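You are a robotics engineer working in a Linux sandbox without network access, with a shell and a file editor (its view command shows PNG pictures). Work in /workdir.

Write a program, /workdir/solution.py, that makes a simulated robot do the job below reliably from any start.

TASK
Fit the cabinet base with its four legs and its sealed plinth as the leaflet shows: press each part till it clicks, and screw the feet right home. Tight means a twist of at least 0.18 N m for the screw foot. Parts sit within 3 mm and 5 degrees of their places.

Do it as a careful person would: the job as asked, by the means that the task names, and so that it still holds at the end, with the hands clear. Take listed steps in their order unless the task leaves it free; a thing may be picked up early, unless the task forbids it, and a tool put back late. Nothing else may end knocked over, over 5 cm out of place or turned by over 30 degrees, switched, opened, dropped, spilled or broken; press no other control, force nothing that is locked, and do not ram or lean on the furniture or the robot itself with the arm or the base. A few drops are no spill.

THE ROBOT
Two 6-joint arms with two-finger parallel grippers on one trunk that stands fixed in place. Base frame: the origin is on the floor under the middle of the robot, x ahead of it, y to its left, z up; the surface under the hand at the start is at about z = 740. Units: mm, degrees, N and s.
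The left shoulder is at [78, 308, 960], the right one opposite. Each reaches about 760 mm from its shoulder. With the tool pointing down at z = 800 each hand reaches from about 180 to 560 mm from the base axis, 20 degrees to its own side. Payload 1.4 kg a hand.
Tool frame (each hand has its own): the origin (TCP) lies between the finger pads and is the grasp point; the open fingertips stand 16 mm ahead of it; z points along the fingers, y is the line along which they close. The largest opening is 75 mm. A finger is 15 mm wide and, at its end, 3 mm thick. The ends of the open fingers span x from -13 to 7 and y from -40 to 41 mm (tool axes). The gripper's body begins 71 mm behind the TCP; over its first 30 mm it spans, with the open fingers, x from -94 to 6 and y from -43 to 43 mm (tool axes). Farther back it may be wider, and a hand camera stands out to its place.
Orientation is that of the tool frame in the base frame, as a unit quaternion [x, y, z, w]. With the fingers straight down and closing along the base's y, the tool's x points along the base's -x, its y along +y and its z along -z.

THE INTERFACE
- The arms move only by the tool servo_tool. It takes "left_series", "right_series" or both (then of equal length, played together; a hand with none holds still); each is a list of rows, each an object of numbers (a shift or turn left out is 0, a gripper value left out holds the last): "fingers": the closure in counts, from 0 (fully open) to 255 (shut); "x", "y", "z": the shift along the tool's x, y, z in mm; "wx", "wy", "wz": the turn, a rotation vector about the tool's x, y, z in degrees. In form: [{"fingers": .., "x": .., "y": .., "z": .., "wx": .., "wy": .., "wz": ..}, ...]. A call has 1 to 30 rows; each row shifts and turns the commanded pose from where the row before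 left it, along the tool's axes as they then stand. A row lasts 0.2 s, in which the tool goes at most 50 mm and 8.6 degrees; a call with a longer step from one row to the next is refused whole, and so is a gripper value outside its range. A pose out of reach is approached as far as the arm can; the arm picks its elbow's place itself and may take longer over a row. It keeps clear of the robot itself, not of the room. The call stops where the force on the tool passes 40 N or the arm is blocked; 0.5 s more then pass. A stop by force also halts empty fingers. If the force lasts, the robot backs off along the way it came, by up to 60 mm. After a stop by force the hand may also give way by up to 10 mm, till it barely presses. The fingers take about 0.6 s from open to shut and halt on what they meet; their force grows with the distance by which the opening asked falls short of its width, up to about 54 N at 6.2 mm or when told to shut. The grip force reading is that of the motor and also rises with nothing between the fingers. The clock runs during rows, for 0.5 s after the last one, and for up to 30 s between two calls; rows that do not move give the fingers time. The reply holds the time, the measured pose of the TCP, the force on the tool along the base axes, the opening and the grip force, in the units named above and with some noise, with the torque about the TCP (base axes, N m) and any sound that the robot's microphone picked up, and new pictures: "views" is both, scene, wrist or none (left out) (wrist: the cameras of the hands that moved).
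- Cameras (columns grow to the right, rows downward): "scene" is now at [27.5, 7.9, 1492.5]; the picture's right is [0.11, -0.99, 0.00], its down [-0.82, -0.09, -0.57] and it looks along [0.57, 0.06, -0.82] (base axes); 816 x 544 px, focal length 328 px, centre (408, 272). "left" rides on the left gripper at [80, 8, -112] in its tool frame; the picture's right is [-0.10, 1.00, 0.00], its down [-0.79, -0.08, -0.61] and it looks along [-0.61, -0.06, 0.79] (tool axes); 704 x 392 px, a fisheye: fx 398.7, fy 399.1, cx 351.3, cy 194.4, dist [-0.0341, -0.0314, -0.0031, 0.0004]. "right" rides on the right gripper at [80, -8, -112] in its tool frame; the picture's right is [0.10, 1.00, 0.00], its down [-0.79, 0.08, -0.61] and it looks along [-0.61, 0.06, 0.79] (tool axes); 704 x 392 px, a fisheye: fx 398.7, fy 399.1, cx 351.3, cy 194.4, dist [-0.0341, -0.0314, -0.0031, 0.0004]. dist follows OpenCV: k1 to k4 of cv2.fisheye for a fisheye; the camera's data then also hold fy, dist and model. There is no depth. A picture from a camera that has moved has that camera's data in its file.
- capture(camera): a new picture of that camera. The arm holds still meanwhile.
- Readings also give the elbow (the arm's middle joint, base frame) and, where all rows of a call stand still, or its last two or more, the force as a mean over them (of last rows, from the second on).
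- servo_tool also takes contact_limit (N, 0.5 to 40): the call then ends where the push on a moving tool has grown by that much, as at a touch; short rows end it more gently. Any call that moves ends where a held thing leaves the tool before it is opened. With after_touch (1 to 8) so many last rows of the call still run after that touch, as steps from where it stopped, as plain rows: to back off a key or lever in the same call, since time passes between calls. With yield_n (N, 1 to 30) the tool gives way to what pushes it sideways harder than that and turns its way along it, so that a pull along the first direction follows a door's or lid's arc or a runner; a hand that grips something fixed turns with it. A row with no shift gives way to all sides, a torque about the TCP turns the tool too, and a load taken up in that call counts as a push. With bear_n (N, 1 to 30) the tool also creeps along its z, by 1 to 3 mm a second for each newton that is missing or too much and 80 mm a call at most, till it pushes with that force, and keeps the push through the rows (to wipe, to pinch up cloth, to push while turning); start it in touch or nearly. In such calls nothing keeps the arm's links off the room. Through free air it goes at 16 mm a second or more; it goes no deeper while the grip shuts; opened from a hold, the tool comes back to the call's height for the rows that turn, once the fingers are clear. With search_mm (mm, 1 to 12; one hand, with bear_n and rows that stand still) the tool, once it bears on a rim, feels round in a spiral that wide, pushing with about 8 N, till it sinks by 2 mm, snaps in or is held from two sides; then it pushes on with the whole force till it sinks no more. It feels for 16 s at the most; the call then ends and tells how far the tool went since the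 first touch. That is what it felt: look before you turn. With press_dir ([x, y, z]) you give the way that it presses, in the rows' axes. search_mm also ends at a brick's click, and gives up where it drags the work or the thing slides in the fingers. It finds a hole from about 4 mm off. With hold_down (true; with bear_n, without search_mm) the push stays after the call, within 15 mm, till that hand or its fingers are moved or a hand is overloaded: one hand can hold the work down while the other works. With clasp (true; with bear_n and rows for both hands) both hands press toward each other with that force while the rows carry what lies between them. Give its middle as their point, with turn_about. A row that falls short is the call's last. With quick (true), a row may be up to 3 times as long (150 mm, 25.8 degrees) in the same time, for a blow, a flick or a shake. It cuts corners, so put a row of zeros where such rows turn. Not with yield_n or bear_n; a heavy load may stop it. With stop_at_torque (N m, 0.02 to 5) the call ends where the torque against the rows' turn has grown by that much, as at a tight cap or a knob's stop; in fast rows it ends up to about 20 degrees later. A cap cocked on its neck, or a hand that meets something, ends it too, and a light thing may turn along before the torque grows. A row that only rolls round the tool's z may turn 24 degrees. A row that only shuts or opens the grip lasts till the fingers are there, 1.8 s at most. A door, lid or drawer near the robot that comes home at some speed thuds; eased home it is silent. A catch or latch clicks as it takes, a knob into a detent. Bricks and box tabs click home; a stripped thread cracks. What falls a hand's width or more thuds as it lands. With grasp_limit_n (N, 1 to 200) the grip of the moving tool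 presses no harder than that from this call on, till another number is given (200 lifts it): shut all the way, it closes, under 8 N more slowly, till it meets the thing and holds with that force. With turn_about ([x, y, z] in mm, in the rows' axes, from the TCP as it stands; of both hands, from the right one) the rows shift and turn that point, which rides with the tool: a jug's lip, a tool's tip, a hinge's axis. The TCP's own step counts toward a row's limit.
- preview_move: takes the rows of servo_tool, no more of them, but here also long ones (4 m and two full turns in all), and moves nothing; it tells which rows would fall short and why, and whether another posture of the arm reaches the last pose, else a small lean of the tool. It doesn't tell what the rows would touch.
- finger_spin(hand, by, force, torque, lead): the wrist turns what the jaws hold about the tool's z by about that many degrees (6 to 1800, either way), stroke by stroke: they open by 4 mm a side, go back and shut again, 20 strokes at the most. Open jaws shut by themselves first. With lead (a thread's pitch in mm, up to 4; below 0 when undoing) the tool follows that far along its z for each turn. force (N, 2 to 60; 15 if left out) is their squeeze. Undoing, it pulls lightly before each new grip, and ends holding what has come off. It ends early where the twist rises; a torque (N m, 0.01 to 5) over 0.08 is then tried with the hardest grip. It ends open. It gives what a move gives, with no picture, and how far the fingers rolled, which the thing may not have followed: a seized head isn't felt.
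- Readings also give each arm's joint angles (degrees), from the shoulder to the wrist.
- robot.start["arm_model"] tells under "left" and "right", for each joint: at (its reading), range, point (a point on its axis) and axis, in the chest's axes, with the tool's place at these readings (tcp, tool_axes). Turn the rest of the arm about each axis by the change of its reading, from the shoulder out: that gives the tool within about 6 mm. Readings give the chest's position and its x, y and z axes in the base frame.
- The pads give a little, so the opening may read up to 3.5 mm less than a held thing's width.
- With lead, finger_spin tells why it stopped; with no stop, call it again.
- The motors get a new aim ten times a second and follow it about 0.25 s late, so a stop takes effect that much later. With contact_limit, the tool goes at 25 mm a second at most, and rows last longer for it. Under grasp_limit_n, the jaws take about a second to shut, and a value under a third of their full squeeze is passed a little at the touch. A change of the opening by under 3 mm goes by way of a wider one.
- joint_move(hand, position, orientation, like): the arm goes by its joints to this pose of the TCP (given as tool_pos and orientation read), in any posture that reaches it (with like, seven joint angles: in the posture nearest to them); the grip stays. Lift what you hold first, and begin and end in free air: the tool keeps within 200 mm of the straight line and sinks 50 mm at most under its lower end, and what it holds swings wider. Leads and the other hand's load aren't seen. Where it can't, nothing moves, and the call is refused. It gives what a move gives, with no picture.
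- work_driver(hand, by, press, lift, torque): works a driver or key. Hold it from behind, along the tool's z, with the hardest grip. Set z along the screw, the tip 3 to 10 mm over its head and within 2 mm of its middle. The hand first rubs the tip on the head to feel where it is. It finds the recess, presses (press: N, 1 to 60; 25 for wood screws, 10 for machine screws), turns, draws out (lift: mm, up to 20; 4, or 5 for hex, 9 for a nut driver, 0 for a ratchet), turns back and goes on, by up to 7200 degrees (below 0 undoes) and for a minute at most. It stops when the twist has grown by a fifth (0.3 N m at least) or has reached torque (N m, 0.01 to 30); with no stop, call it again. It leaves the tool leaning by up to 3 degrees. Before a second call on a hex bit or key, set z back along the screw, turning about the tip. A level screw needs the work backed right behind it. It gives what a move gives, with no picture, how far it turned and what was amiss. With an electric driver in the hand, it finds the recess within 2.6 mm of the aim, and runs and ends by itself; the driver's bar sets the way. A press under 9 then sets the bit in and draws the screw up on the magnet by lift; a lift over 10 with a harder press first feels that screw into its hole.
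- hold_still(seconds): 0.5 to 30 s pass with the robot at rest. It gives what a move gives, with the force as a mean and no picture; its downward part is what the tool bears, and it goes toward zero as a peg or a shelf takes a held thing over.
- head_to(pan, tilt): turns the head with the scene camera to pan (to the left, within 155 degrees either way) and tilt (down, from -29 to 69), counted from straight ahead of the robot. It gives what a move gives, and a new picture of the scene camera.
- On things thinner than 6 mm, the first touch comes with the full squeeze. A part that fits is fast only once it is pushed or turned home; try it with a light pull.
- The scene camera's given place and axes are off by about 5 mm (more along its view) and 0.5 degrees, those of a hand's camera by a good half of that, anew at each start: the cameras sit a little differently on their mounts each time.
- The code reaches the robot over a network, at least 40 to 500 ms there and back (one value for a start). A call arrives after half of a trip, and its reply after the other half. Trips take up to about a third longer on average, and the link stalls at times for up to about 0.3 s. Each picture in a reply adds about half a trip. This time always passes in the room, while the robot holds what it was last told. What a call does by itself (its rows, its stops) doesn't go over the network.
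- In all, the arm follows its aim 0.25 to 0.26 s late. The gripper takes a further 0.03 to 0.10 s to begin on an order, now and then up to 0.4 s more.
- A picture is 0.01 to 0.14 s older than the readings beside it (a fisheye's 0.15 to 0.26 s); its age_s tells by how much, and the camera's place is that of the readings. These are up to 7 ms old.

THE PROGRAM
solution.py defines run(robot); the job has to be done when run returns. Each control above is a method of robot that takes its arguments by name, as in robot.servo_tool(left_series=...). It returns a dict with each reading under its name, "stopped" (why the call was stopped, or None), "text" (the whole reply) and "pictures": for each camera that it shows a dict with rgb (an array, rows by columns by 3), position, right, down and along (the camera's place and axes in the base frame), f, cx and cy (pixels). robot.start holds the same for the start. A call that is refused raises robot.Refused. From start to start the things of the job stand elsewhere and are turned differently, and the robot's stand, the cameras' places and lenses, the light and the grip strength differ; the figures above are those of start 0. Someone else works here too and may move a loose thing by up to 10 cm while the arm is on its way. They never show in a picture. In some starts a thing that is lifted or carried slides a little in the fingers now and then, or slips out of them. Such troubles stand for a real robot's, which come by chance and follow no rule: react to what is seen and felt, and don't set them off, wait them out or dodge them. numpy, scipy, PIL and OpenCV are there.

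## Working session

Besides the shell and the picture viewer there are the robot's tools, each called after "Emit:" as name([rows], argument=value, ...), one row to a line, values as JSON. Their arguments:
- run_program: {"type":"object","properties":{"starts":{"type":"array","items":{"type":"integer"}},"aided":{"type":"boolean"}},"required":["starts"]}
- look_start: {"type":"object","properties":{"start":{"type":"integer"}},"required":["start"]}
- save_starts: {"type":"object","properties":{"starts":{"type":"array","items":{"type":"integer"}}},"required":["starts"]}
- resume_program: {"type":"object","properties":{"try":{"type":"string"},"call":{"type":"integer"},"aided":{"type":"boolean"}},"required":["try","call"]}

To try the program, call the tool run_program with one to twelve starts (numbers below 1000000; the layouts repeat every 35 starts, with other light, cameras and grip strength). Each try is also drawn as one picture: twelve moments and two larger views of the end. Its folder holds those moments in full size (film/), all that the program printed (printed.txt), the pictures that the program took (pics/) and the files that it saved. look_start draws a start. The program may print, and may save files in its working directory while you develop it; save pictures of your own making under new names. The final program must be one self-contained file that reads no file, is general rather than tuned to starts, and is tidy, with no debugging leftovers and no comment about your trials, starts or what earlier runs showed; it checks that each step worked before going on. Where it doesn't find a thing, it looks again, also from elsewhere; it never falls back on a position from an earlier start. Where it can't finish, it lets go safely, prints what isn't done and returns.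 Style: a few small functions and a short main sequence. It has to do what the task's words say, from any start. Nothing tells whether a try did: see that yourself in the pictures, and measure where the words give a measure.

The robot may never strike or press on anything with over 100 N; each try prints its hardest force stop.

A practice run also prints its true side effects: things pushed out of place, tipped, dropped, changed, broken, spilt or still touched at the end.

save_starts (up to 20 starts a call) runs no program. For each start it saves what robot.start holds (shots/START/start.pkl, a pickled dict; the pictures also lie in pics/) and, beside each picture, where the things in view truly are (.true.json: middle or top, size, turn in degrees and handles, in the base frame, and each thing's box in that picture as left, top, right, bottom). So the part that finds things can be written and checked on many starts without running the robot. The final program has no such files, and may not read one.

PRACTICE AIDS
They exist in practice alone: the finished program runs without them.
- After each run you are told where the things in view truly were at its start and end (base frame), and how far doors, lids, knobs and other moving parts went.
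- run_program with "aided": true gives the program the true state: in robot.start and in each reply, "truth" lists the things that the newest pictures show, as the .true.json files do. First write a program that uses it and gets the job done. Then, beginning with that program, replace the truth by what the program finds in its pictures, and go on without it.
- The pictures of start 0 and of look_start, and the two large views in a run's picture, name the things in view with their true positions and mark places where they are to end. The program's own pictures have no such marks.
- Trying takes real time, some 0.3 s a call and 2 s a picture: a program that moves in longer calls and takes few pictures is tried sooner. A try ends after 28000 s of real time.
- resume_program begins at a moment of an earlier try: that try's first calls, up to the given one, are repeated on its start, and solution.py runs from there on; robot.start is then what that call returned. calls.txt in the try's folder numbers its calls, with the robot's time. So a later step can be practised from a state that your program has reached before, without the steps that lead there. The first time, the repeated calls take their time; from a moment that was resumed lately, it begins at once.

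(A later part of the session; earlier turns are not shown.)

```bash
cd /workdir && cat src/e_bench.py src/f_calibrate.py src/g_survey.py
```

```text
# ---------------------------------------------------------------- the bench: keeping clear

READY = np.array([0, 0, 15, 65, 0, 0.0])    # a posture with the hand high above the bench
STRETCHED = np.array([-180, -180, -55, -180, -70, -180])   # no route goes below these joint angles
CHANCE = np.random.default_rng(0)


class Bench:
    """The arms and what is known of the things around them."""

    def __init__(self, robot):
        self.robot = robot
        self.arms = [Arm(robot, "left"), Arm(robot, "right")]
        self.things = [Thing(STAND, np.eye(4))]
        self.panel = None
        self.table, self.bare = None, None    # the table's corners, and the points of it that lie bare
        self.scene_error = np.eye(4)

    def other(self, arm):
        return self.arms[arm is self.arms[0]]

    def all(self, shape, fitted=False):
        return [thing for thing in self.things if thing.shape is shape and thing.fitted == fitted]

    def clearance(self, balls, ignore=()):
        """For each set of balls, the gap to the table and to the things on it."""
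        balls = np.array(balls)
        gaps = balls[..., 2] - balls[..., 3] - TABLE
        for thing in self.things:
            if thing in ignore or any(thing is arm.held for arm in self.arms):
                continue
            near = norm(balls[..., :3] - thing.at, axis=-1) < thing.shape.radius + 70
            if near.any():
                gap = thing.shape.distance(carry(inv(thing.T), balls[near][:, :3])) - balls[near][:, 3]
                gaps[near] = np.minimum(gaps[near], gap)
        return gaps.min(-1)

    def move_panel(self, T):
        change, self.panel.T = T @ inv(self.panel.T), T
        for thing in self.things:
            if thing.fitted:
                thing.T = change @ thing.T

    def scene(self):
        view = View(self.robot.capture(camera="scene")["pictures"]["scene"])
        view.T = view.T @ self.scene_error
        return view


def gap_between(some, others):
    return (norm(some[..., None, :3] - others[:, :3], axis=-1) - some[..., 3:] - others[:, 3]).min((-1, -2))


def loaded_balls(arm, q, opening):
    """The arm's balls, with those of the thing that it holds."""
    balls = arm.balls(q, opening)
    if arm.held is None:
        return balls
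    points = arm.held.shape.points
    points = carry(arm.tool_at(q) @ arm.grip, points[::max(3, len(points) // 150)])
    return np.vstack([balls, np.c_[points, np.full(len(points), 2)]])


def joint_path(start, goal, step):
    count = int(np.max(abs(goal - start) * [1.4, 1.4, 1, 0.8, 0.7, 0.6]) / step) + 2
    share = np.arange(1, count + 1) / count
    return list(start + np.outer(share - np.sin(2 * np.pi * share) / 9, goal - start))


def ways_up(arm, q):
    """This posture and some above it."""
    T = arm.tool_at(q)
    inward = unit((arm.base - T[:3, 3]) * [1, 1, 0])
    raised = [arm.joints_for(shift(up * Z + back * inward) @ T, 1)
              for up, back in ((50, 0), (50, 30), (110, 0), (110, 50), (160, 100))]
    ready = [np.r_[q[0], READY[1:5], q[5]], np.r_[q[0], -20, 25, 50, 0, q[5]]]
    return [q] + [posture for posture in raised if posture is not None] + ready


def ways_round(arm, start, goal):
    """Some random postures on the first half of a way."""
    postures = start + np.outer(CHANCE.uniform(0, 0.6, 10), goal - start) + CHANCE.normal(0, 14, (10, 6))
    return list(np.clip(postures - [0, 10, 0, 0, 0, 0], np.maximum(arm.limits[0] + 4, STRETCHED), arm.limits[1] - 4))


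def route(bench, arm, goal, opening):
    """A short route by way of two postures that keeps clear of everything."""
    other = bench.other(arm)
    other_balls = loaded_balls(other, other.q, other.width)[::-2]

    def gaps(path):
        balls = np.array([loaded_balls(arm, q, opening) for q in path])
        return np.minimum(bench.clearance(balls), gap_between(balls[:, ::-2], other_balls))

    def wanted_gap(q):
        T = arm.tool_at(q)
        return min(18, *(gap - 3 + apart(T, end) / 9 for end, gap in ends))

    def clear(a, b):
        path = joint_path(a, b, 3)
        return all((gaps(part) > [wanted_gap(q) for q in part]).all() for part in (path[::-5], path))

    ends = list(zip((arm.tool_at(arm.q), arm.tool_at(goal)), gaps([arm.q, goal])))
    exits, entries, new_exits, new_entries = [], [], ways_up(arm, arm.q), ways_up(arm, goal)
    for _ in range(12):
        new_exits = [q for q in new_exits if len(exits) < 12 and clear(arm.q, q)]
        new_entries = [q for q in new_entries if len(entries) < 20 and clear(goal, q)]
        entries += new_entries
        routes = [[arm.q, a, b, goal] for a, b in [*product(new_exits, entries), *product(exits, new_entries)]]
        for stops in sorted(routes, key=lambda stops: norm(np.diff(stops, axis=0), axis=1).sum()):
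            if clear(*stops[1:3]):
                return stops
        exits += new_exits
        new_exits, new_entries = ways_round(arm, arm.q, goal), ways_round(arm, goal, arm.q)
    raise Setback(f"no clear route for the {arm.side} arm")


def travel(bench, arm, goal, opening=None):
    """Takes the arm through free air to these joint angles."""
    stops = route(bench, arm, goal, max(arm.width, opening or 0))
    step = 4.5 if arm.held else 7
    arm.follow([q for a, b in zip(stops, stops[1:]) if a is not b for q in joint_path(a, b, step)], opening)


def park(bench, arm):
    goal = READY + [75 * arm.outward, 0, 0, 0, 0, 0]
    if abs(goal - arm.q).max() > 5:
        travel(bench, arm, goal)


def vantages(bench, arm, point, distances, gap=30):
    """Postures in free air from which the hand's camera looks at a point."""
    other = bench.other(arm)
    other_balls, postures = loaded_balls(other, other.q, other.width), []
    for yaw, pitch, lean, distance in product(range(-150, 151, 30), (-15, 5, 25), (-25, 0, 25), distances):
        T = shift(point) @ downward(yaw, pitch) @ turn(X * lean)
        q = arm.joints_for(T @ shift(distance * np.array([0.42, 0, -0.9]) - arm.mount[:3, 3]), 6)
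        if q is not None and arm.tool_at(q)[2, 3] > TABLE + 125:
            balls = arm.balls(q, OPEN)
            if min(bench.clearance(balls), gap_between(balls, other_balls)) > gap:
                postures.append(q)
    return postures


# ---------------------------------------------------------------- calibration on the panel

CELL = 2.0   # mm a pixel of a plan view
CELLS = np.dstack(np.meshgrid(np.arange(1800 / CELL), np.arange(850 / CELL)))


def plan_points(cells, height):
    cells = np.asarray(cells, float)
    return np.stack([100 + CELL * cells[..., 1], CELL * cells[..., 0] - 900, 0 * cells[..., 0] + height], -1)


def plan_view(view, image, height):
    """An image of the scene as a map of the level plane at this height."""
    return sample(image, view.project(plan_points(CELLS, height)))


def patches(mask, least):
    """The pixels of each connected patch of a mask, the largest first."""
    count, labels, stats, _ = cv2.connectedComponentsWithStats(np.uint8(mask))
    order = sorted(range(1, count), key=lambda k: -stats[k, 4])
    return [np.argwhere(labels == k)[:, ::-1] for k in order if stats[k, 4] >= least]


def box_around(cells, height):
    """The pose (x along its length), length and width of the least rectangle round a patch."""
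    a, b, c, _ = plan_points(cv2.boxPoints(cv2.minAreaRect(np.float32(cells))), height)
    short, long = sorted((a - b, c - b), key=norm)
    return aligned((a + c) / 2, Z, np.cross(Z, long)), norm(long), norm(short)


def find_panel(view):
    """The panel's pose in a scene picture, found by its blue stripe."""
    red, _, blue = np.moveaxis(plan_view(view, view.rgb, TABLE + 18), 2, 0)
    fits = []
    for cells in patches((blue > 1.5 * red) & (blue > 80), 250):
        T, length, width = box_around(cells, TABLE + 18)
        for angle in (0, 180) if length < 330 and width < 35 else ():
            guess = slide(view, PANEL, T @ turn(Z * angle) @ shift(-124 * Y), 6 + (310 - min(length, 300)) / 4, 1.5)[1]
            fits.append(fit([view], PANEL, guess, (0.6, 0.6, 5, 20, 20, 10), (6, 4, 3, 2)))
    best = max(fits, key=lambda found: found.support, default=None)
    return best.T if best and best.support > 0.4 else None


def calibration_views(bench, arm):
    """Pictures of the panel from postures that differ as much as they can."""
    options = [q for q in vantages(bench, arm, bench.panel.at, (310, 370, 440), 45) if arm.tool_at(q)[2, 3] > 900]
    if len(options) < 10:
        raise Setback("the panel is out of reach")
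    chosen = [options[len(options) // 2]]
    while len(chosen) < 10:
        chosen.append(max(options, key=lambda q: norm((q - chosen) * [1, 1, 1, 1, 1, 0.5], axis=1).min()))
    views = []
    for q in sorted(chosen, key=lambda q: q[5]):
        travel(bench, arm, q, OPEN)
        views.append(arm.look())
    park(bench, arm)
    return views


def find_fingers(arm, views):
    """Corrects the camera's mount by where the open fingers appear."""
    marks = []
    for side in (-1, 1):
        for a, b, out, step in [((6, 2.9, 13), (6, 6.8, -9), Y, 1.5), ((6, 10.85, -20), (6, 20.1, -42), Y, 3),
                                ((-8.5, 0, 13), (-34.5, 0, -25), -Y, 3), ((6, 0.3, 15.2), (6, 1.8, 15.2), Z, 0.3)]:
            mirror, gap = np.array([1, side, 1]), Y * OPEN / 2
            marks.append(line_edge((a + gap) * mirror, (b + gap) * mirror, out * mirror, step, 1))
    fingers = Shape("fingers", boxes=[(-7, 6, -40, 40, -50, 16)], marks=np.vstack(marks))
    mean = copy(views[0])
    mean.rgb, mean.free, mean.T = np.mean([view.rgb for view in views], 0), np.ones_like(mean.free), arm.mount
    found = fit([mean], fingers, slide(mean, fingers, np.eye(4), 24, 2)[1], (0.2, 0.2, 0.2, 3, 3, 3),
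                (12, 8, 5, 3, 2, 2), prior=np.eye(4))
    if found.support < 0.5:
        raise Setback(f"the {arm.side} camera does not show the fingers")
    arm.mount = inv(found.T) @ arm.mount


def adjust(bench, sightings):
    """Fits both arms' errors and the panel's place to the sightings (arm, view, fit) of the panel."""
    spread = np.r_[0.7, 6, 6, np.tile(np.r_[0.5, 0.7, 1.2, 3, 3, 3, 0.01, 0.1, 0.15, 0.25, 0.3, 0.3,
                                            0.5, 0.8, 0.01, 7, 5, 4, [0.3] * 3, [0.5] * 3], 2)]
    start, x = bench.panel.T, np.r_[0, 0, 0, np.ravel([arm.errors for arm in bench.arms])]
    scatter = np.diag([0.1, 0.1, 0.1, 0.5, 0.5, 0.5]) ** 2
    scales = [np.linalg.cholesky(inv(2 * inv(found.information) + scatter)).T for _, _, found in sightings]

    def misses(x):
        bench.panel.T = start @ twist([0, 0, x[0], x[1], x[2], 0])
        bench.arms[0].errors, bench.arms[1].errors = x[3:].reshape(2, 4, 6)
        return np.array([scale @ untwist(inv(arm.camera_at(view.q) @ inv(view.T) @ found.T) @ bench.panel.T)
                         for scale, (arm, view, found) in zip(scales, sightings)])

    for tolerance in (100, 20, 6, 4, 4):
        miss = misses(x)
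        slope = np.array([(misses(x + step) - miss).ravel() / 0.01 for step in 0.01 * np.eye(len(x))])
        weight = np.repeat(1 / (1 + (norm(miss, axis=1) / tolerance) ** 2), 6)
        x = x - solve(slope * weight @ slope.T + np.diag(spread ** -2.0),
                      slope @ (weight * miss.ravel()) + x / spread ** 2)
    return norm(misses(x), axis=1)


def calibrate(bench, scene):
    """Calibrates both arms, their cameras and the scene camera on the panel."""
    seen, sightings, wide = bench.panel.T, [], (8, 8, 8, 40, 40, 40)
    bench.panel.T = level(seen, TABLE + 18)
    for arm in bench.arms:
        views = calibration_views(bench, arm)
        find_fingers(arm, views)
        for view in views:
            arm.register(view, OPEN)
            guesses = [slide(view, PANEL, seen @ turn(Z * angle), 72, 4)[1] for angle in (-5, 0, 5)]
            fits = [fit([view], PANEL, guess, wide, (20, 14, 10, 6, 3, 2)) for guess in guesses]
            sightings.append((arm, view, max(fits, key=lambda found: found.support)))
    adjust(bench, [sighting for sighting in sightings if sighting[2].support > 0.55])
    sightings = [(arm, arm.register(view, OPEN), fit([view], PANEL, bench.panel.T, wide)) for arm, view, _ in sightings]
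    misses = adjust(bench, sightings)
    print('calib', misses, untwist(bench.panel.T))  #DBG
    if np.median(misses.reshape(2, -1), 1).max() > 5:
        raise Setback("the arms could not be calibrated on the panel")
    bench.scene_error = inv(scene.T) @ bench.panel.T @ inv(seen) @ scene.T


# ---------------------------------------------------------------- finding the large things

def best_boxes(plan, height, length, width, count):
    """The poses of the level rectangles of a plan view that stand out most from all round them."""
    plan, long, wide, best = cv2.pyrDown(np.float32(plan)), round(length / CELL / 2), round(width / CELL / 2), []
    for angle in np.arange(0, 180, 1.5):
        warp = cv2.getRotationMatrix2D((225, 106), angle, 1) + [[0, 0, 25], [0, 0, 144]]
        turned = cv2.warpAffine(plan, warp, (500, 500), borderMode=cv2.BORDER_REPLICATE)
        sides, ends = cv2.blur(turned, (long, 3)), cv2.blur(turned, (3, wide))
        score = (cv2.blur(turned, (long, wide | 1))
                 - np.maximum(*(np.roll(sides, way * (wide // 2 + 3), 0) for way in (-1, 1))) * 0.8
                 - sum(np.roll(ends, way * (long // 2 + 2), 1) for way in (-1, 1)) * 0.1)
        for _ in range(count):
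            _, top, _, at = cv2.minMaxLoc(score)
            best.append((-top, angle, plan_points(2 * cv2.invertAffineTransform(warp) @ [*at, 1], height)))
            cv2.circle(score, at, 35, -1, -1)
    poses = []
    for _, angle, centre in sorted(best, key=lambda box: box[0]):
        if all(norm(centre - T[:3, 3]) > width + 30 for T in poses):
            poses.append(shift(centre) @ turn(Z * (90 - angle)))
    return poses[:count]


def opened(mask, size):
    return cv2.morphologyEx(np.uint8(mask), cv2.MORPH_OPEN, np.ones((size, size)))


def grey_map(warmth, brightness):
    """How much each pixel has the colour of the grey parts (0 to 1)."""
    return (np.clip((-0.04 - warmth) / 0.05, 0, 1) * (warmth > -0.35) * (brightness < 0.95)).astype(np.float32)


def overview(bench):
    """A scene picture of the table's top alone, with the arms out of the way."""
    for arm in bench.arms:
        park(bench, arm)
    scene = bench.scene()
    warmth, brightness = scene.tones(bench.panel.at + disc(100, 4) * [2, 7, 0])
    plain = plan_view(scene, np.float32((abs(cv2.blur(warmth, (3, 3))) < 0.04) & (brightness > 0.6)), TABLE) > 0.5
    cells = patches(opened(plan_view(scene, warmth, TABLE) > 0, 5) | opened(plain, 9), 5000)
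    points = [plan_points(patch, TABLE) for patch in cells]
    points = np.vstack([patch for patch in points if norm(patch.mean(0) - bench.panel.at) < 650])
    (x0, y0, _), (x1, y1, _) = np.percentile(points, (0.2, 99.5), axis=0)
    bench.table = np.array([(x0, y0, TABLE), (x0, y1, TABLE), (x1, y1, TABLE), (x1, y0, TABLE)])
    scene.free *= cv2.fillConvexPoly(0 * scene.free, np.int32(scene.project(bench.table)), 1)
    scene.hide(STAND.points, 4)
    bare = plan_points(CELLS, TABLE)[::5, ::5][plain[::5, ::5]]
    bench.bare = bare[scene.sees(bare)]
    return scene


def find_furnishings(bench, scene):
    """Finds the two trays and the leaflet, which the hands have to keep off."""
    warmth, brightness = scene.tones(bench.bare)
    from_panel = PANEL.distance(carry(inv(bench.panel.T), plan_points(CELLS, TABLE)))
    brown = np.clip((warmth - 0.02) / 0.06, 0, 1) + 0.6 * grey_map(warmth, brightness) * scene.free
    trays = best_boxes(plan_view(scene, brown, TABLE + 25) * (from_panel < 260), TABLE + 25, 320, 160, 2)
    bench.things += [Thing(TRAY, fit([scene], TRAY, T, (0.1, 0.1, 3, 9, 9, 0.1), (4, 3, 2)).T) for T in trays]
    paper = plan_view(scene, scene.free * (warmth < -0.08) * (brightness > 1), TABLE) * (from_panel > 25)
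    for cells in patches(cv2.blur(paper, (7, 7)) > 0.45, 3000):
        points = plan_points(cells, TABLE)
        a, b = (points[np.argmin(points @ [1, side, 0])] for side in (-0.6, 0.6))
        if norm(a - b) > 300:
            bench.things.append(Thing(LEAFLET, aligned((a + b) / 2, Z, np.cross(a - b, Z))))


def find_long(bench, scene, shape):
    """Where the scene picture has the board, by its pale top edge, or the grey strip."""
    warmth, brightness = scene.tones(bench.bare)
    if shape is STRIP:
        feature, height, size = grey_map(warmth, brightness) * (brightness > 0.35), 8, (324, 20)
    else:
        feature, height, size = np.clip(brightness - 6 * warmth - 1, 0, 0.7) * (brightness > 1), 96, (320, 16)
    feature = np.where(scene.free, feature, feature.max())
    T = best_boxes(plan_view(scene, feature, TABLE + height), TABLE + height, *size, 1)[0]
    return T @ shift(-46 * Z * (shape is BOARD))


# ---------------------------------------------------------------- finding the small parts

def cream_map(warmth, brightness):
    return np.float32((warmth < -0.01) & (brightness > 1.25))


def spots(bench, scene, colour, least):
    """The middles of the patches of a colour in the scene picture that no known thing explains."""
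    rest = copy(scene)
    rest.free = cv2.erode(scene.free, np.ones((5, 5)))
    for thing in bench.things:
        if thing.shape is not TRAY and (thing.shape is not PANEL or colour is cream_map):
            rest.hide(carry(thing.T, thing.shape.points), 1)
    plan = plan_view(scene, colour(*scene.tones(bench.bare)) * rest.free, TABLE + 30)
    plan, found = cv2.blur(plan, (15, 15)) - 0.7 * cv2.blur(plan, (45, 45)), []
    while plan.max() > least:
        at = cv2.minMaxLoc(plan)[3]
        cv2.circle(plan, at, 24, 0, -1)
        found.append(plan_points(at, TABLE + 30))
    return [point for point in found if min(norm(point - arm.base) for arm in bench.arms) < 790]


def look_over(bench, arm, points):
    """Hand pictures in which each of the points shows from near by, from two directions."""
    points, screens = np.reshape(points, (-1, 3)), bench.all(BOARD) + bench.all(LEAFLET) + bench.all(STAND)
    postures = [q for point in points for q in vantages(bench, arm, point, (210, 270))]
    if not postures:
        return []
    blank, sights, merits, views = arm.look(), [], [], []
    blank.free = cv2.erode(blank.free, np.ones((75, 75)))
    for q in postures:
        blank.T = arm.camera_at(q)
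        sight = blank.T[:3, 3] - points
        clear = blank.sees(points) & unscreened(blank.T[:3, 3], points - 22 * Z, screens)
        sights.append(unit(sight))
        merits.append(clear * np.clip((380 - norm(sight, axis=1)) / 160, 0, 1) ** 0.5)
    sights, merits, wanted = np.array(sights), np.array(merits), np.full(len(points), 2)
    while (merits @ wanted).any():
        k = np.argmax(merits @ wanted / (150 + norm(postures - arm.q, axis=1)))
        seen = merits[k] > 0
        try:
            travel(bench, arm, postures[k], OPEN)
        except Setback:
            merits[k] = 0
            continue
        views.append(arm.look())
        wanted = np.maximum(wanted - seen, 0)
        merits[((sights * sights[k]).sum(2) > np.cos(np.radians(32))) & seen] = 0
    print('looked', arm.side, len(points), len(postures), len(views), wanted)  #DBG
    park(bench, arm)
    return views
```

```bash
cd /workdir && cat src/h_grasp.py src/i_insert.py src/j_screw.py
```

```text
# ---------------------------------------------------------------- picking things up

@dataclass(eq=False)
class Grip:
    T: np.ndarray   # the tool's pose in the thing's frame
    width: float
    cost: float

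    @property
    def opening(self):
        return min(OPEN, self.width + 20)


def grips_at(point, width, pitches, yaws=(0,), cost=0):
    return [Grip(shift(point) @ downward(yaw, pitch) @ shift(-PINCH), width, cost + abs(pitch) / 2)
            for yaw, pitch in product(yaws, pitches)]


def grips_along(shape, height, width, yaws):
    """Grips across a long thing; the hand may lean further where it is nearer to an end."""
    body = hand_balls(width)[-13:]
    grips = [grip for x in range(-80, 81, 40)
             for grip in grips_at((x, 0, height), width, range(-30, 71, 10), yaws, abs(x) / 2)]
    return [grip for grip in grips if (shape.distance(carry(grip.T, body[:, :3])) > body[:, 3]).all()]


STEEP = range(-30, 61, 15)
GRIPS = {SOCKET: grips_at(8.5 * Z, 38, range(-40, 71, 10)) + grips_at(-5.5 * Z, 56, range(60, 301, 10)),
         TUBE: grips_at(24 * Z, 32, range(-135, 136, 15)),
         FOOT: grips_at(11.5 * Z, 51, range(-180, 180, 15)),
         CLIP: grips_at(2.5 * Z, 39.5, STEEP, (70, 90, 110, 250, 270, 290))
         + grips_at((0, 8.7, 2.5), 57, STEEP, (0, 180)),
         BOARD: grips_along(BOARD, 28, 16, (0, 180)),
         STRIP: grips_along(STRIP, 1, 20, (0,))}
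SPINS = [turn(Z * angle) for angle in range(0, 360, 15)]
SYMMETRIES = {SOCKET: SPINS, TUBE: SPINS, FOOT: SPINS, CLIP: [np.eye(4), turn(Y * 180)],
              BOARD: [np.eye(4)], STRIP: [np.eye(4), turn(Z * 180)]}


def above(T, height):
    """A tool pose raised in the plane between its fingers."""
    return shift(height * unit(Z - T[:3, 1] * T[2, 1])) @ T


def awkwardness(bench, arm, T, opening, ignore, rise):
    """A cost for working at a tool pose, coming from some way above it (infinite: impossible)."""
    if T[2, 2] > -0.3 or abs(T[2, 1]) > 0.6 or arm.joints_for(T, 4) is None:
        return np.inf
    postures = [arm.joints_for(above(T, up), 4) for up in (0, rise / 2, rise)]
    if any(q is None for q in postures):
        return np.inf
    balls = np.array([arm.balls(q, opening) for q in postures])
    tips = norm(balls[0, :, :3] - T[:3, 3], axis=1) < 55
    gap = min(bench.clearance(balls[:, tips], ignore).min() + 4, bench.clearance(balls[:, ~tips], ignore).min())
    room = np.min([np.array(postures) - arm.limits[0], arm.limits[1] - postures])
    stretch = max(0, -30 - min(q[2] for q in postures))
    return np.inf if gap < 4 else 100 / min(gap, 15) + 100 / room + stretch + abs(postures[0][4:]).sum() / 15


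def ways_to_hold(bench, thing, T, rise=50, holds=None):
    """For each (arm, grip) that can take or leave a thing at a pose: the least cost, and that one
    of the thing's equivalent poses which has it."""
    ways = {}
    for arm, grip in holds or product(bench.arms, GRIPS[thing.shape]):
        for same in (T @ symmetry for symmetry in SYMMETRIES[thing.shape]):
            cost = awkwardness(bench, arm, same @ grip.T, grip.opening, [thing], rise) + grip.cost / 2
            if cost < ways.get((arm, grip), [np.inf])[0]:
                ways[arm, grip] = cost, same
    return ways


SLIPS = np.array([shift(PINCH + (x, 0, z)) @ turn(Y * angle) @ shift(-PINCH)
                  for x, z, _ in disc(12, 1.5) for angle in (-12, -6, 0, 6, 12)])


def check_grip(arm, views):
    """Sees how the held thing sits in the fingers; the first view is the arm's own."""
    shape, spread, views = arm.held.shape, (1, 5, 1, 5, 0.5 * len(views) ** 2, 5), [copy(view) for view in views]
    for view in views:
        view.T = inv(views[0].tool) @ view.T
    found = fit(views, shape, arm.grip, spread, (4, 3, 2))
    for angle in (-7.5, 0, 7.5) if shape in (FOOT, CLIP) else (0,):
        for _, guess in likeliest(views[-1], shape, arm.grip @ turn(Z * angle), SLIPS, 2, 3):
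            slipped = fit(views, shape, guess, spread, (7, 5, 3, 2, 2), prior=arm.grip)
            found = slipped if slipped.support > found.support + 0.01 else found
    [show(f'h{k}', v, [(shape, found.T)]) for k, v in enumerate(views)]; print('  inhand', round(found.support, 2), untwist(inv(arm.grip) @ found.T), arm.width)  #DBG
    arm.grip = found.T


def pick_up(bench, arm, thing, grip):
    travel(bench, arm, arm.reach(above(thing.T @ grip.T, 50)), OPEN)
    view = arm.look()
    found = best_fit(fit([view], thing.shape, slide(view, thing.shape, thing.T @ turn(Z * angle), 30, 1.5)[1],
                         (2, 2, 3, 9, 9, 2), prior=thing.T) for angle in (-7.5, 0, 7.5))
    show('p', view, [(thing.shape, found.T)]); print('pick', thing.shape.name, arm.side, thing.at, round(found.support, 2), untwist(inv(thing.T) @ found.T))  #DBG
    thing.T = aligned(found.T[:3, 3], found.T[:3, 2], thing.T[:3, 1]) if SYMMETRIES[thing.shape] is SPINS else found.T
    arm.move(thing.T @ grip.T, 8, grip.opening)
    arm.settle(thing.T @ grip.T)
    arm.set_fingers(0)
    arm.send([], rest=2)
    if abs(arm.width + 1 - grip.width) > 4:
        raise Setback(f"the fingers missed the {thing.shape.name}")
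    arm.held, arm.grip = thing, inv(grip.T)
    arm.move(above(arm.tool, 45), 8)
    if thing.shape.rings:
        check_grip(arm, [arm.look()])


def let_go(arm, rise=50):
    """Eases off, opens the fingers and lifts them clear."""
    arm.relax()
    arm.held.T, arm.held = arm.tool @ arm.grip, None
    arm.set_fingers(arm.width + 20)
    arm.move(above(arm.tool, rise))


# ---------------------------------------------------------------- putting a part in its seat
# A seat is a part's pose in the panel's frame when it is home.

DEPTH = {SOCKET: 11, TUBE: 17, CLIP: 55.5, FOOT: 21.5, BOARD: 13.5, STRIP: 8}   # how far a part goes in


def offset(bench, arm, seat):
    """How far the held thing's lower end is from its place in the seat."""
    tip = arm.held.shape.bottom * Z
    return carry(arm.tool @ arm.grip, tip) - carry(bench.panel.T @ seat, tip)


def hide_arm(view, arm):
    balls = arm.balls(arm.q, arm.width)
    corners = balls[:, None, :3] + balls[:, None, 3:] * np.vstack([np.eye(3), -np.eye(3)])
    for piece in (corners[:-20], corners[-20:-7], corners[-7:]):
        view.hide(piece.reshape(-1, 3), 3)
    return view


def panel_in(bench, view):
    """The panel's pose as a view has it."""
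    screens = [Thing(arm.held.shape, arm.tool @ arm.grip) for arm in bench.arms if arm.held]
    screens += [thing for thing in bench.things if thing.fitted]
    found = fit([view], PANEL, bench.panel.T, (0.3, 0.3, 0.5, 3, 3, 1), screens=screens,
                prior=level(bench.panel.T, TABLE + 18))
    show('t', view, [(PANEL, found.T)]); print('  panel', round(found.support, 2), untwist(inv(bench.panel.T) @ found.T))  #DBG
    return found.T


def sight(bench, arm):
    """Looks at the panel and at the held thing; the other hand watches a long one too."""
    views = [arm.look()]
    bench.move_panel(panel_in(bench, views[0]))
    if not arm.held.shape.rings:
        views.append(hide_arm(bench.other(arm).look(), arm))
        views[1].T = bench.panel.T @ inv(panel_in(bench, views[1])) @ views[1].T
    check_grip(arm, views)


def post_watcher(bench, arm):
    """Takes the other hand to where it best sees the held thing and the panel."""
    watcher = bench.other(arm)
    blank = watcher.look()

    def doubt(q):
        view, total = copy(blank), 0
        view.T, view.free = watcher.camera_at(q), blank.free.copy()
        hide_arm(view, arm)
        held = Thing(arm.held.shape, shift(-20 * Z) @ arm.tool @ arm.grip)
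        for thing, screens in ((held, []), (bench.panel, [held])):
            edges = seen_edges(view, thing.shape, thing.T, screens)
            slopes = edge_slopes(view, edges, held.T) / [1, 1, 2.5, 1, 1, 0.5]
            total += np.trace(inv(slopes.T @ slopes + 0.1 * np.eye(6)))
        return total

    for q in sorted(vantages(bench, watcher, carry(arm.tool, arm.grip[:3, 3]) - 20 * Z, (270, 350), 40), key=doubt)[:5]:
        try:
            print('watch', q, doubt(q))  #DBG
            return travel(bench, watcher, q, OPEN)
        except Setback:
            continue
    raise Setback("the other hand cannot watch")


def hover(bench, arm, seat):
    """Brings the held thing above its seat; gives the handiest of the seat's equivalent poses."""
    thing, rise = arm.held, DEPTH[arm.held.shape] + 25
    hold = arm, Grip(inv(arm.grip), arm.width, 0)
    ways = ways_to_hold(bench, thing, bench.panel.T @ seat, rise, [hold])
    if not ways:
        raise Setback(f"the {thing.shape.name} sits badly in the fingers")
    stand_off = 15 * Y * (thing.shape is BOARD)
    travel(bench, arm, arm.reach(ways[hold][1] @ shift(stand_off) @ inv(arm.grip) + shift(rise * Z) - np.eye(4)))
    if not thing.shape.rings:
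        post_watcher(bench, arm)
    seat = inv(bench.panel.T) @ ways[hold][1]
    sight(bench, arm)
    return seat


def misfit(bench, arm, seat):
    """How far sideways of their places the held thing's ends are."""
    shape = arm.held.shape
    ends = [shape.bottom * Z] if shape.rings else [115 * X, -115 * X]
    return norm((carry(arm.tool @ arm.grip, ends) - carry(bench.panel.T @ seat, ends))[:, :2], axis=1).max()


def enter(bench, arm, seat, tries=10):
    """Dips the held thing into the seat's mouth, trying round about it until it slips in."""
    shape, depth = arm.held.shape, DEPTH[arm.held.shape]
    for k in range(tries):
        poised = shift((depth + 4) * Z + carry(turn(Z * 137.5 * k), np.sqrt(max(k - 1, 0)) * X)) @ seat
        for _ in range(5):
            arm.hop(bench.panel.T @ poised @ inv(arm.grip))
            if misfit(bench, arm, poised) < 1.2:
                sight(bench, arm)
            state(bench, arm, poised, 'poised')  #DBG
            if misfit(bench, arm, poised) < 0.9:
                break
        arm.move(shift(-9 * Z) @ arm.tool, 1.5, load=0)
        state(bench, arm, poised, f'dip {k}')  #DBG
        arm.send([arm.aim + arm.lead_for(arm.q, carry(arm.grip, shape.bottom * Z), -3 * Z)])
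        state(bench, arm, poised, f'bear {k}')  #DBG
        miss = offset(bench, arm, seat)
        if thread_takes(bench, arm, seat) if shape is FOOT else miss[2] < depth - 4 and norm(miss[:2]) < 4:
            return
        arm.relax()
    raise Setback(f"the {shape.name} does not go in")


def push(bench, arm, seat, force):
    """Bears down on the held thing with a force, following it down."""
    height = max(offset(bench, arm, seat)[2] - 3, 0)
    q = arm.reach(shift(height * Z) @ bench.panel.T @ seat @ inv(arm.grip))
    arm.send([q + arm.lead_for(q, carry(arm.grip, arm.held.shape.bottom * Z), -force * Z)] * 2)
    state(bench, arm, seat, f'push {force}')  #DBG


def press_home(bench, arm, seat, clicks):
    if offset(bench, arm, seat)[2] > 12:
        arm.move(shift(5 * Z) @ bench.panel.T @ seat @ inv(arm.grip), 5, load=0)
    for force in (4, 8, 12) if arm.held.shape is CLIP else (4, 8, 12, 16, 20, 24):
        if arm.clicks > clicks:
            break
        push(bench, arm, seat, force)


# ---------------------------------------------------------------- screwing a foot home

LEAD = 5.0    # mm a turn
TIGHT = 0.7   # N m as read, which includes the wrist's friction


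def spin(arm, T, grip, angle, step, lead=0.0):
    """As much as can be reached of the path that turns a grip clockwise about a pose's axis."""
    path = []
    for turned in np.linspace(0, angle, int(abs(angle) / step) + 2)[1:]:
        q = arm.joints_for(T @ twist([0, 0, -turned, 0, 0, -turned * lead / 360]) @ grip, 1)
        if q is None:
            break
        path.append(q)
    return path


def thread_takes(bench, arm, seat):
    """Gives the held foot a first turn and tries it with a light pull."""
    foot = shift(-1 * Z) @ arm.tool @ arm.grip
    path = spin(arm, foot, inv(arm.grip), 40, 6, LEAD)
    arm.follow(path, load=arm.lead_for(arm.q, PINCH, -3 * Z))
    state(bench, arm, seat, 'turned')  #DBG
    arm.relax()
    arm.move(shift(5 * Z) @ arm.tool, 2, load=0)
    sight(bench, arm)
    state(bench, arm, seat, 'pulled')  #DBG
    return offset(bench, arm, seat)[2] < DEPTH[FOOT] - 0.5


def longest_stroke(bench, arm, foot):
    """The grip (in the foot's frame) from which the arm can turn a foot furthest, and how far."""
    strokes = []
    for grip in grips_at(11.5 * Z, 51, range(-15, 61, 15)):
        tools = [turn(-Z * angle) @ grip.T for angle in range(0, 360, 10)]
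        free = [awkwardness(bench, arm, foot.T @ tool, 70, [foot], 30) < 60 for tool in tools]
        strokes += [(10 * (2 * free + [False])[k:].index(False) - 10 - grip.cost, tool) for k, tool in enumerate(tools)]
    angle, tool = max(strokes, key=lambda stroke: stroke[0])
    if angle < 20:
        raise Setback("there is no room to turn the foot")
    return tool, angle


def foot_height(bench, arm, foot, guess):
    """How far a foot still stands above its seat."""
    view = arm.look()
    bench.move_panel(panel_in(bench, view))
    found = best_fit(fit([view], FOOT, foot.T @ shift(guess * Z) @ turn(Z * angle), (0.3, 0.3, 5, 0.5, 0.5, 4))
                     for angle in (-7.5, 0, 7.5))
    show('f', view, [(FOOT, found.T)]); print('  foot', round(found.support, 2), untwist(inv(foot.T) @ found.T), tr(FOOT, foot.at))  #DBG
    return found.T[2, 3] - foot.at[2]


def tighten(arm, foot):
    """Winds the gripped foot on by degrees; it is tight once it bears the twist."""
    axis = shift(carry(arm.tool, PINCH))
    for q in spin(arm, axis, inv(axis) @ arm.tool, 12, 1):
        arm.follow([q], load=arm.lead_for(q, PINCH, -2 * Z))
        arm.look(); print('   tight', untwist(inv(axis) @ arm.tool)[3:], heading(arm.tool[:3, 1]).round(1), (arm.aim - arm.q), _LOG[-2][2][arm.side + '_torque'], arm.force, tr(FOOT, foot.at))  #DBG
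        if arm.torque[2] > TIGHT:
            break
    tight = arm.torque[2] > TIGHT
    arm.relax()
    return tight


def screw_home(bench, arm, foot):
    tool, stroke = longest_stroke(bench, arm, foot)
    print('stroke', stroke, tilt(tool))  #DBG
    height = DEPTH[FOOT] - 2
    travel(bench, arm, arm.reach(foot.T @ shift((height + 30) * Z) @ tool), 70)
    arm.move(foot.T @ shift(height * Z) @ tool)
    for _ in range(int(2200 / stroke) + 2):
        height = foot_height(bench, arm, foot, height)
        start, left = foot.T @ shift(height * Z), 360 * height / LEAD
        arm.settle(start @ tool)
        arm.set_fingers(0)
        angle, step = (min(stroke, left - 60), 8) if left > 100 else (stroke, 3)
        stopped = arm.follow(spin(arm, start, tool, angle, step, LEAD), load=arm.lead_for(arm.q, PINCH, -2 * Z),
                             stop_at_torque=0.35)
        angle = (10 - heading((inv(start) @ arm.tool @ inv(tool))[:3, 0])) % 360 - 10
        print('   stroke', angle, step, untwist(inv(start) @ arm.tool @ inv(tool)), arm.force, _LOG[-1][2][arm.side + '_torque'])  #DBG
        tight = stopped and left - angle < 120 and tighten(arm, foot)
        arm.set_fingers(70)
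        if tight:
            return arm.move(above(arm.tool, 40))
        height -= angle * LEAD / 360
        arm.follow(spin(arm, foot.T @ shift(height * Z) @ turn(-Z * angle), tool, -angle, 8))
    raise Setback("a foot does not get tight")
```

```bash
cd /workdir && cat dev/mk.sh dev/rec.py dev/x.py dev/m10.py dev/lib.py dev/truth.py dev/lg.sh
```

```text
#!/bin/bash
# mk.sh main.py [state.pkl]
cd /workdir; cat src/*.py dev/rec.py dev/x.py > solution.py
if [ -n "$2" ]; then python3 -c "
import pickle,base64
S=pickle.load(open('$2','rb')); S['arm_model']=pickle.load(open('shots/0/start.pkl','rb'))['arm_model']
print('import base64; STATE=pickle.loads(base64.b64decode(%r))'%base64.b64encode(pickle.dumps(S)))" >> solution.py; fi
cat $1 >> solution.py; python3 -m py_compile solution.py
# ---- development harness
import pickle, sys, time, traceback
np.set_printoptions(precision=1,suppress=True,linewidth=200)
_LOG=[]; _VIEWS=[]; _OUT=open('log.txt','w'); _print=print
def print(*a): _print(f'[{_N[0]}]',*a,file=_OUT,flush=True)
_N=[0]; TRUTH={}
class Rec:
    def __init__(s,r): s._r=r; s.start=r.start; s.Refused=r.Refused; TRUTH['t']=r.start.get('truth')
    def __getattr__(s,n):
        def f(**k):
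            r=getattr(s._r,n)(**k); _N[0]+=1
            if r.get('truth'): TRUTH['t']=r['truth']
            _LOG.append((n,k,{a:b for a,b in r.items() if a!='pictures'}))
            ex=[l for l in r['text'].split('\n') if not l.startswith(('t:','left_','right_','chest','head','taken','stops so far','left joints','right joints'))]
            if ex or r['stopped']: print('   >>',ex,r['stopped'])
            return r
        return f
_look=Arm.look
def _l(s,*a,**k):
    v=_look(s,*a,**k); _VIEWS.append(dict(n=_N[0],side=s.side,T=v.T,q=v.q,tool=v.tool,w=s.width,truth=TRUTH['t'])); v.n=_N[0]; return v
Arm.look=_l
def show(name,view,items,size=420,gamma=.6,pad=1.3,screens=()):
    px=[view.project(seen_edges(view,s,T,screens if k else ())[:,:3]) for k,(s,T) in enumerate(items)]
    a=np.vstack([p for p,(s,T) in zip(px,items) if s is not PANEL or len(items)==1])
    if not len(a): a=np.array([[0,0],[700,390.]])
    c=(a.min(0)+a.max(0))/2; r=max(10,(a.max(0)-a.min(0)).max()/2*pad); k=size/2/r*(-1 if view.lens is not None else 1)
    M=np.array([[k,0,size/2-k*c[0]],[0,k,size/2-k*c[1]]])
    im=(view.rgb[...,::-1]/255)**gamma*255; im[view.free<.5,0]+=25
    im=np.ascontiguousarray(np.clip(cv2.warpAffine(np.float32(im),M,(size,size),flags=cv2.INTER_CUBIC),0,255).astype(np.uint8))
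    for p,col in zip(px,[(0,0,255),(0,255,0),(255,255,0),(0,255,255)]*9):
        for u in p@M[:,:2].T+M[:,2]: cv2.circle(im,tuple(int(x*8) for x in u),7,col,-1,cv2.LINE_AA,3)
    cv2.imwrite(f'd{_N[0]:04d}_{name}.jpg',im)
def dump(bench,name='state'):
    pickle.dump(dict(n=_N[0],things=[(t.shape.name,t.T,t.fitted) for t in bench.things],scene_error=bench.scene_error,extra=dict(table=bench.table,bare=bench.bare),
        arms=[{**{k:getattr(a,k) for k in('errors','mount','aim','lean','play','grip')},'held':bench.things.index(a.held) if a.held in bench.things else None} for a in bench.arms]),open(f'{name}{_N[0]:04d}.pkl','wb'))
def restore(robot,S):
    from numpy import array
    robot.start.setdefault('arm_model',S['arm_model']); robot.start['pictures']={h:dict(rgb=np.zeros((9,9,3)),f=1,cx=0,cy=0,position=[0,0,0],along=[0,0,1.],down=[0,1.,0]) for h in('left','right')}
    b=Bench(robot); sh={s.name:s for s in globals().values() if isinstance(s,Shape)}
    b.things=[Thing(sh[n],T,f) for n,T,f in S['things']]; b.panel=[t for t in b.things if t.shape is PANEL][0]; b.scene_error=S['scene_error']; b.__dict__.update(S.get('extra',{}))
    for a,d in zip(b.arms,S['arms']):
        a.__dict__.update(d); a.held=None if d['held'] is None else b.things[d['held']]
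    _N[0]=S['n']; return b
def harness(main):
    def run(robot):
        t0=time.time(); c0=time.process_time()
        try: main(Rec(robot))
        except Exception: print(traceback.format_exc()); _print('EXC',traceback.format_exc()[-300:])
        print('real',time.time()-t0,'cpu',time.process_time()-c0,'pics',len(_VIEWS))
        pickle.dump((_LOG,_VIEWS),open('log.pkl','wb'))
    return run
def true_things(truth):
    sh={s.name:s for s in (SOCKET,TUBE,FOOT,CLIP,BOARD)}; out=[]
    for t in truth:
        if t['name'] in sh:
            T=shift(t['centre'])@turn(Z*t['yaw'])@shift({'plinth clip':-8.5*Y,'plinth board':5*Y}.get(t['name'],0*Y)); out.append(Thing(sh[t['name']],T))
    return out
def tr(shape,near):
    return [(t['centre'],t['yaw'],t['tilt']) for t in TRUTH['t'] or [] if t['name']=={'sealing strip':'plinth seal'}.get(shape.name,shape.name) and norm(np.array(t['centre'])-near)<50],[(t['centre'][:2],t['yaw']) for t in TRUTH['t'] or [] if 'panel' in t['name']]
def state(b,a,seat,tag=''):
    goal=b.panel.T@seat; P=inv(goal)@a.tool@a.grip; o=offset(b,a,seat); print('   ',tag,o,'rot',untwist(P)[:3],'F',a.force,tr(a.held.shape,goal[:3,3])[0] if tag in('poised','pulled') else '')
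def xfetch(b,shape,seat):
    things=b.all(shape); W=ways_to_hold(b,things[0],b.panel.T@seat,DEPTH[shape]+25); c=[]
    for t in things:
        for h,(cost,T) in ways_to_hold(b,t,t.T,holds=list(W)).items(): c.append((cost+W[h][0],t,T,h))
    cost,t,t.T,(a,g)=min(c,key=lambda c:c[0]); print('plan',round(cost),'pitch',round(180-tilt(g.T)),g.T[:3,3],g.width)
    park(b,b.other(a)); pick_up(b,a,t,g); return a,t,g
def xfit(b,shape,seat,tries=6):
    a,t,g=xfetch(b,shape,seat); s=hover(b,a,seat); a.send([]); dump(b); n=a.clicks; enter(b,a,s,tries)
    if shape is not FOOT: press_home(b,a,s,n); a.relax(); sight(b,a); state(b,a,s,'relaxed')
    let_go(a); t.T=b.panel.T@seat; t.fitted=True; a.look(); print('  true',tr(shape,t.at)); a.send([]); dump(b)
    if shape is FOOT: screw_home(b,a,t); dump(b)
def xseat(shape,k): return shift(HOLES[k]+Z*{SOCKET:6.5,TUBE:45,CLIP:36,FOOT:82}[shape])
@harness
def run(robot):
    b=Bench(robot)
    for a in b.arms: park(b,a)
    sc=b.scene(); b.panel=Thing(PANEL,find_panel(sc)); b.things.append(b.panel)
    calibrate(b,sc); sc=overview(b); find_furnishings(b,sc)
    L=[Thing(s,find_long(b,sc,s)) for s in (BOARD,STRIP)]; b.things+=L; dump(b)
    P=spots(b,sc,grey_map,.25)+spots(b,sc,cream_map,.25); print(np.array(P)[:,:2].tolist())
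    P+=[carry(t.T,(x,0,t.shape.top+22)) for t in L for x in (-140,140)]
    for a in b.arms: look_over(b,a,[p for p in P if p[1]*a.outward>0])
import glob,sys,pickle,json,os
os.environ['OMP_NUM_THREADS']='1'; os.environ['OPENBLAS_NUM_THREADS']='1'
sys.path.insert(0,'/workdir/dev')
for _f in sorted(glob.glob('/workdir/src/*.py')): exec(compile(open(_f).read(),_f,'exec'))
from mont import montage
np.set_printoptions(precision=2,suppress=True,linewidth=200)
def loadpic(f):
    d=json.load(open(f[:-4]+'.json')); d['rgb']=cv2.imread(f)[...,::-1]; return View(d)
def draw(view,items,size=300,gamma=.6,pad=1.25,flip=True,screens=()):
    px=[view.project(seen_edges(view,s,T,screens)[:,:3]) for s,T in items]
    a=np.vstack(px)
    if not len(a): a=np.array([[0,0],[700,390.]])
    c=(a.min(0)+a.max(0))/2; r=max(10,(a.max(0)-a.min(0)).max()/2*pad); k=size/2/r*(-1 if flip and view.lens is not None else 1)
    M=np.array([[k,0,size/2-k*c[0]],[0,k,size/2-k*c[1]]])
    im=(view.rgb[...,::-1]/255)**gamma*255; im[view.free<.5,0]+=40
    im=np.ascontiguousarray(np.clip(cv2.warpAffine(np.float32(im),M,(size,size),flags=cv2.INTER_CUBIC),0,255).astype(np.uint8))
    for p,col in zip(px,[(0,0,255),(0,255,0),(255,255,0),(0,255,255)]*9):
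        for u in p@M[:,:2].T+M[:,2]: cv2.circle(im,tuple(int(x*8) for x in u),7,col,-1,cv2.LINE_AA,3)
    return im
class FakeRobot:
    def __init__(s,k): s.start=pickle.load(open(f'/workdir/shots/{k}/start.pkl','rb'))
def runviews(R):
    L,V=pickle.load(open(R+'/log.pkl','rb'))
    fs=sorted([f for f in glob.glob(R+'/pics/*.png') if 'scene' not in f and not os.path.basename(f).startswith('000')],key=lambda f:int(os.path.basename(f).split('_')[0]))
    fs=fs[-len(V):]
    for f,v in zip(fs,V): v['f']=f
    return L,V
def getview(v,arm=None):
    w=loadpic(v['f']); w.q=v['q']; w.n=v['n']
    if arm: arm.register(w,v['w'])
    return w
def replay(R,side):
    """yield (call no, aim, q, reply) by integrating rows"""
    k=int(R.split('start')[1].split('_')[0]); L,V=pickle.load(open(R+'/log.pkl','rb')); a=Arm(FakeRobot(k),side); T=a.frames(a.q)[-1]
    for i,(n,kk,r) in enumerate(L):
        if n=='servo_tool' and side+'_series' in kk:
            for row in kk[side+'_series']: T=T@twist([row.get(c,0) for c in ('wx','wy','wz','x','y','z')])
            a.read(r); yield i+1,a.joints_for(T),a.q.copy(),r,a
def loadbench(statefile):
    S=pickle.load(open(statefile,'rb')); k=int(statefile.split('start')[1].split('/')[0].split('_')[0]); b=Bench(FakeRobot(k%35)); sh={s.name:s for s in globals().values() if isinstance(s,Shape)}
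    b.things=[Thing(sh[n],T,f) for n,T,f in S['things']]; b.panel=[t for t in b.things if t.shape is PANEL][0]; b.scene_error=S['scene_error']; b.__dict__.update(S.get('extra',{}))
    for a,d in zip(b.arms,S['arms']):
        a.__dict__.update(d); a.held=None if d['held'] is None else b.things[d['held']]
    return b
def viewsof(R,b):
    L,V=runviews(R); D={v['n']:v for v in V}
    return (lambda n: getview(D[n],b.arms[D[n]['side']=='right'])),D
def show(*a,**k): pass
import json,pickle
def truth(k):
    th={}
    for c in ['scene','left','right']:
        for t in json.load(open(f'/workdir/shots/{k}/pics/000_{c}.true.json'))['things']:
            th[(t['name'],tuple(t['centre']))]=t
    return list(th.values())
#!/bin/bash
# lg.sh run from to
awk -v a=${2:-0} -v b=${3:-99999} '{n=$1; gsub(/[][]/,"",n); if ($1 !~ /^\[[0-9]+\]$/) n=last; last=n; if (n+0>=a && n+0<=b) print}' /workdir/runs/$1/log.txt | sed -e 's/  */ /g; s/\[ /[/g; s/ \]/]/g; s/own \[[^]]*\]//; s/\.0,/,/g; s/\.0\]/]/g' | cut -c1-${W:-170}
```

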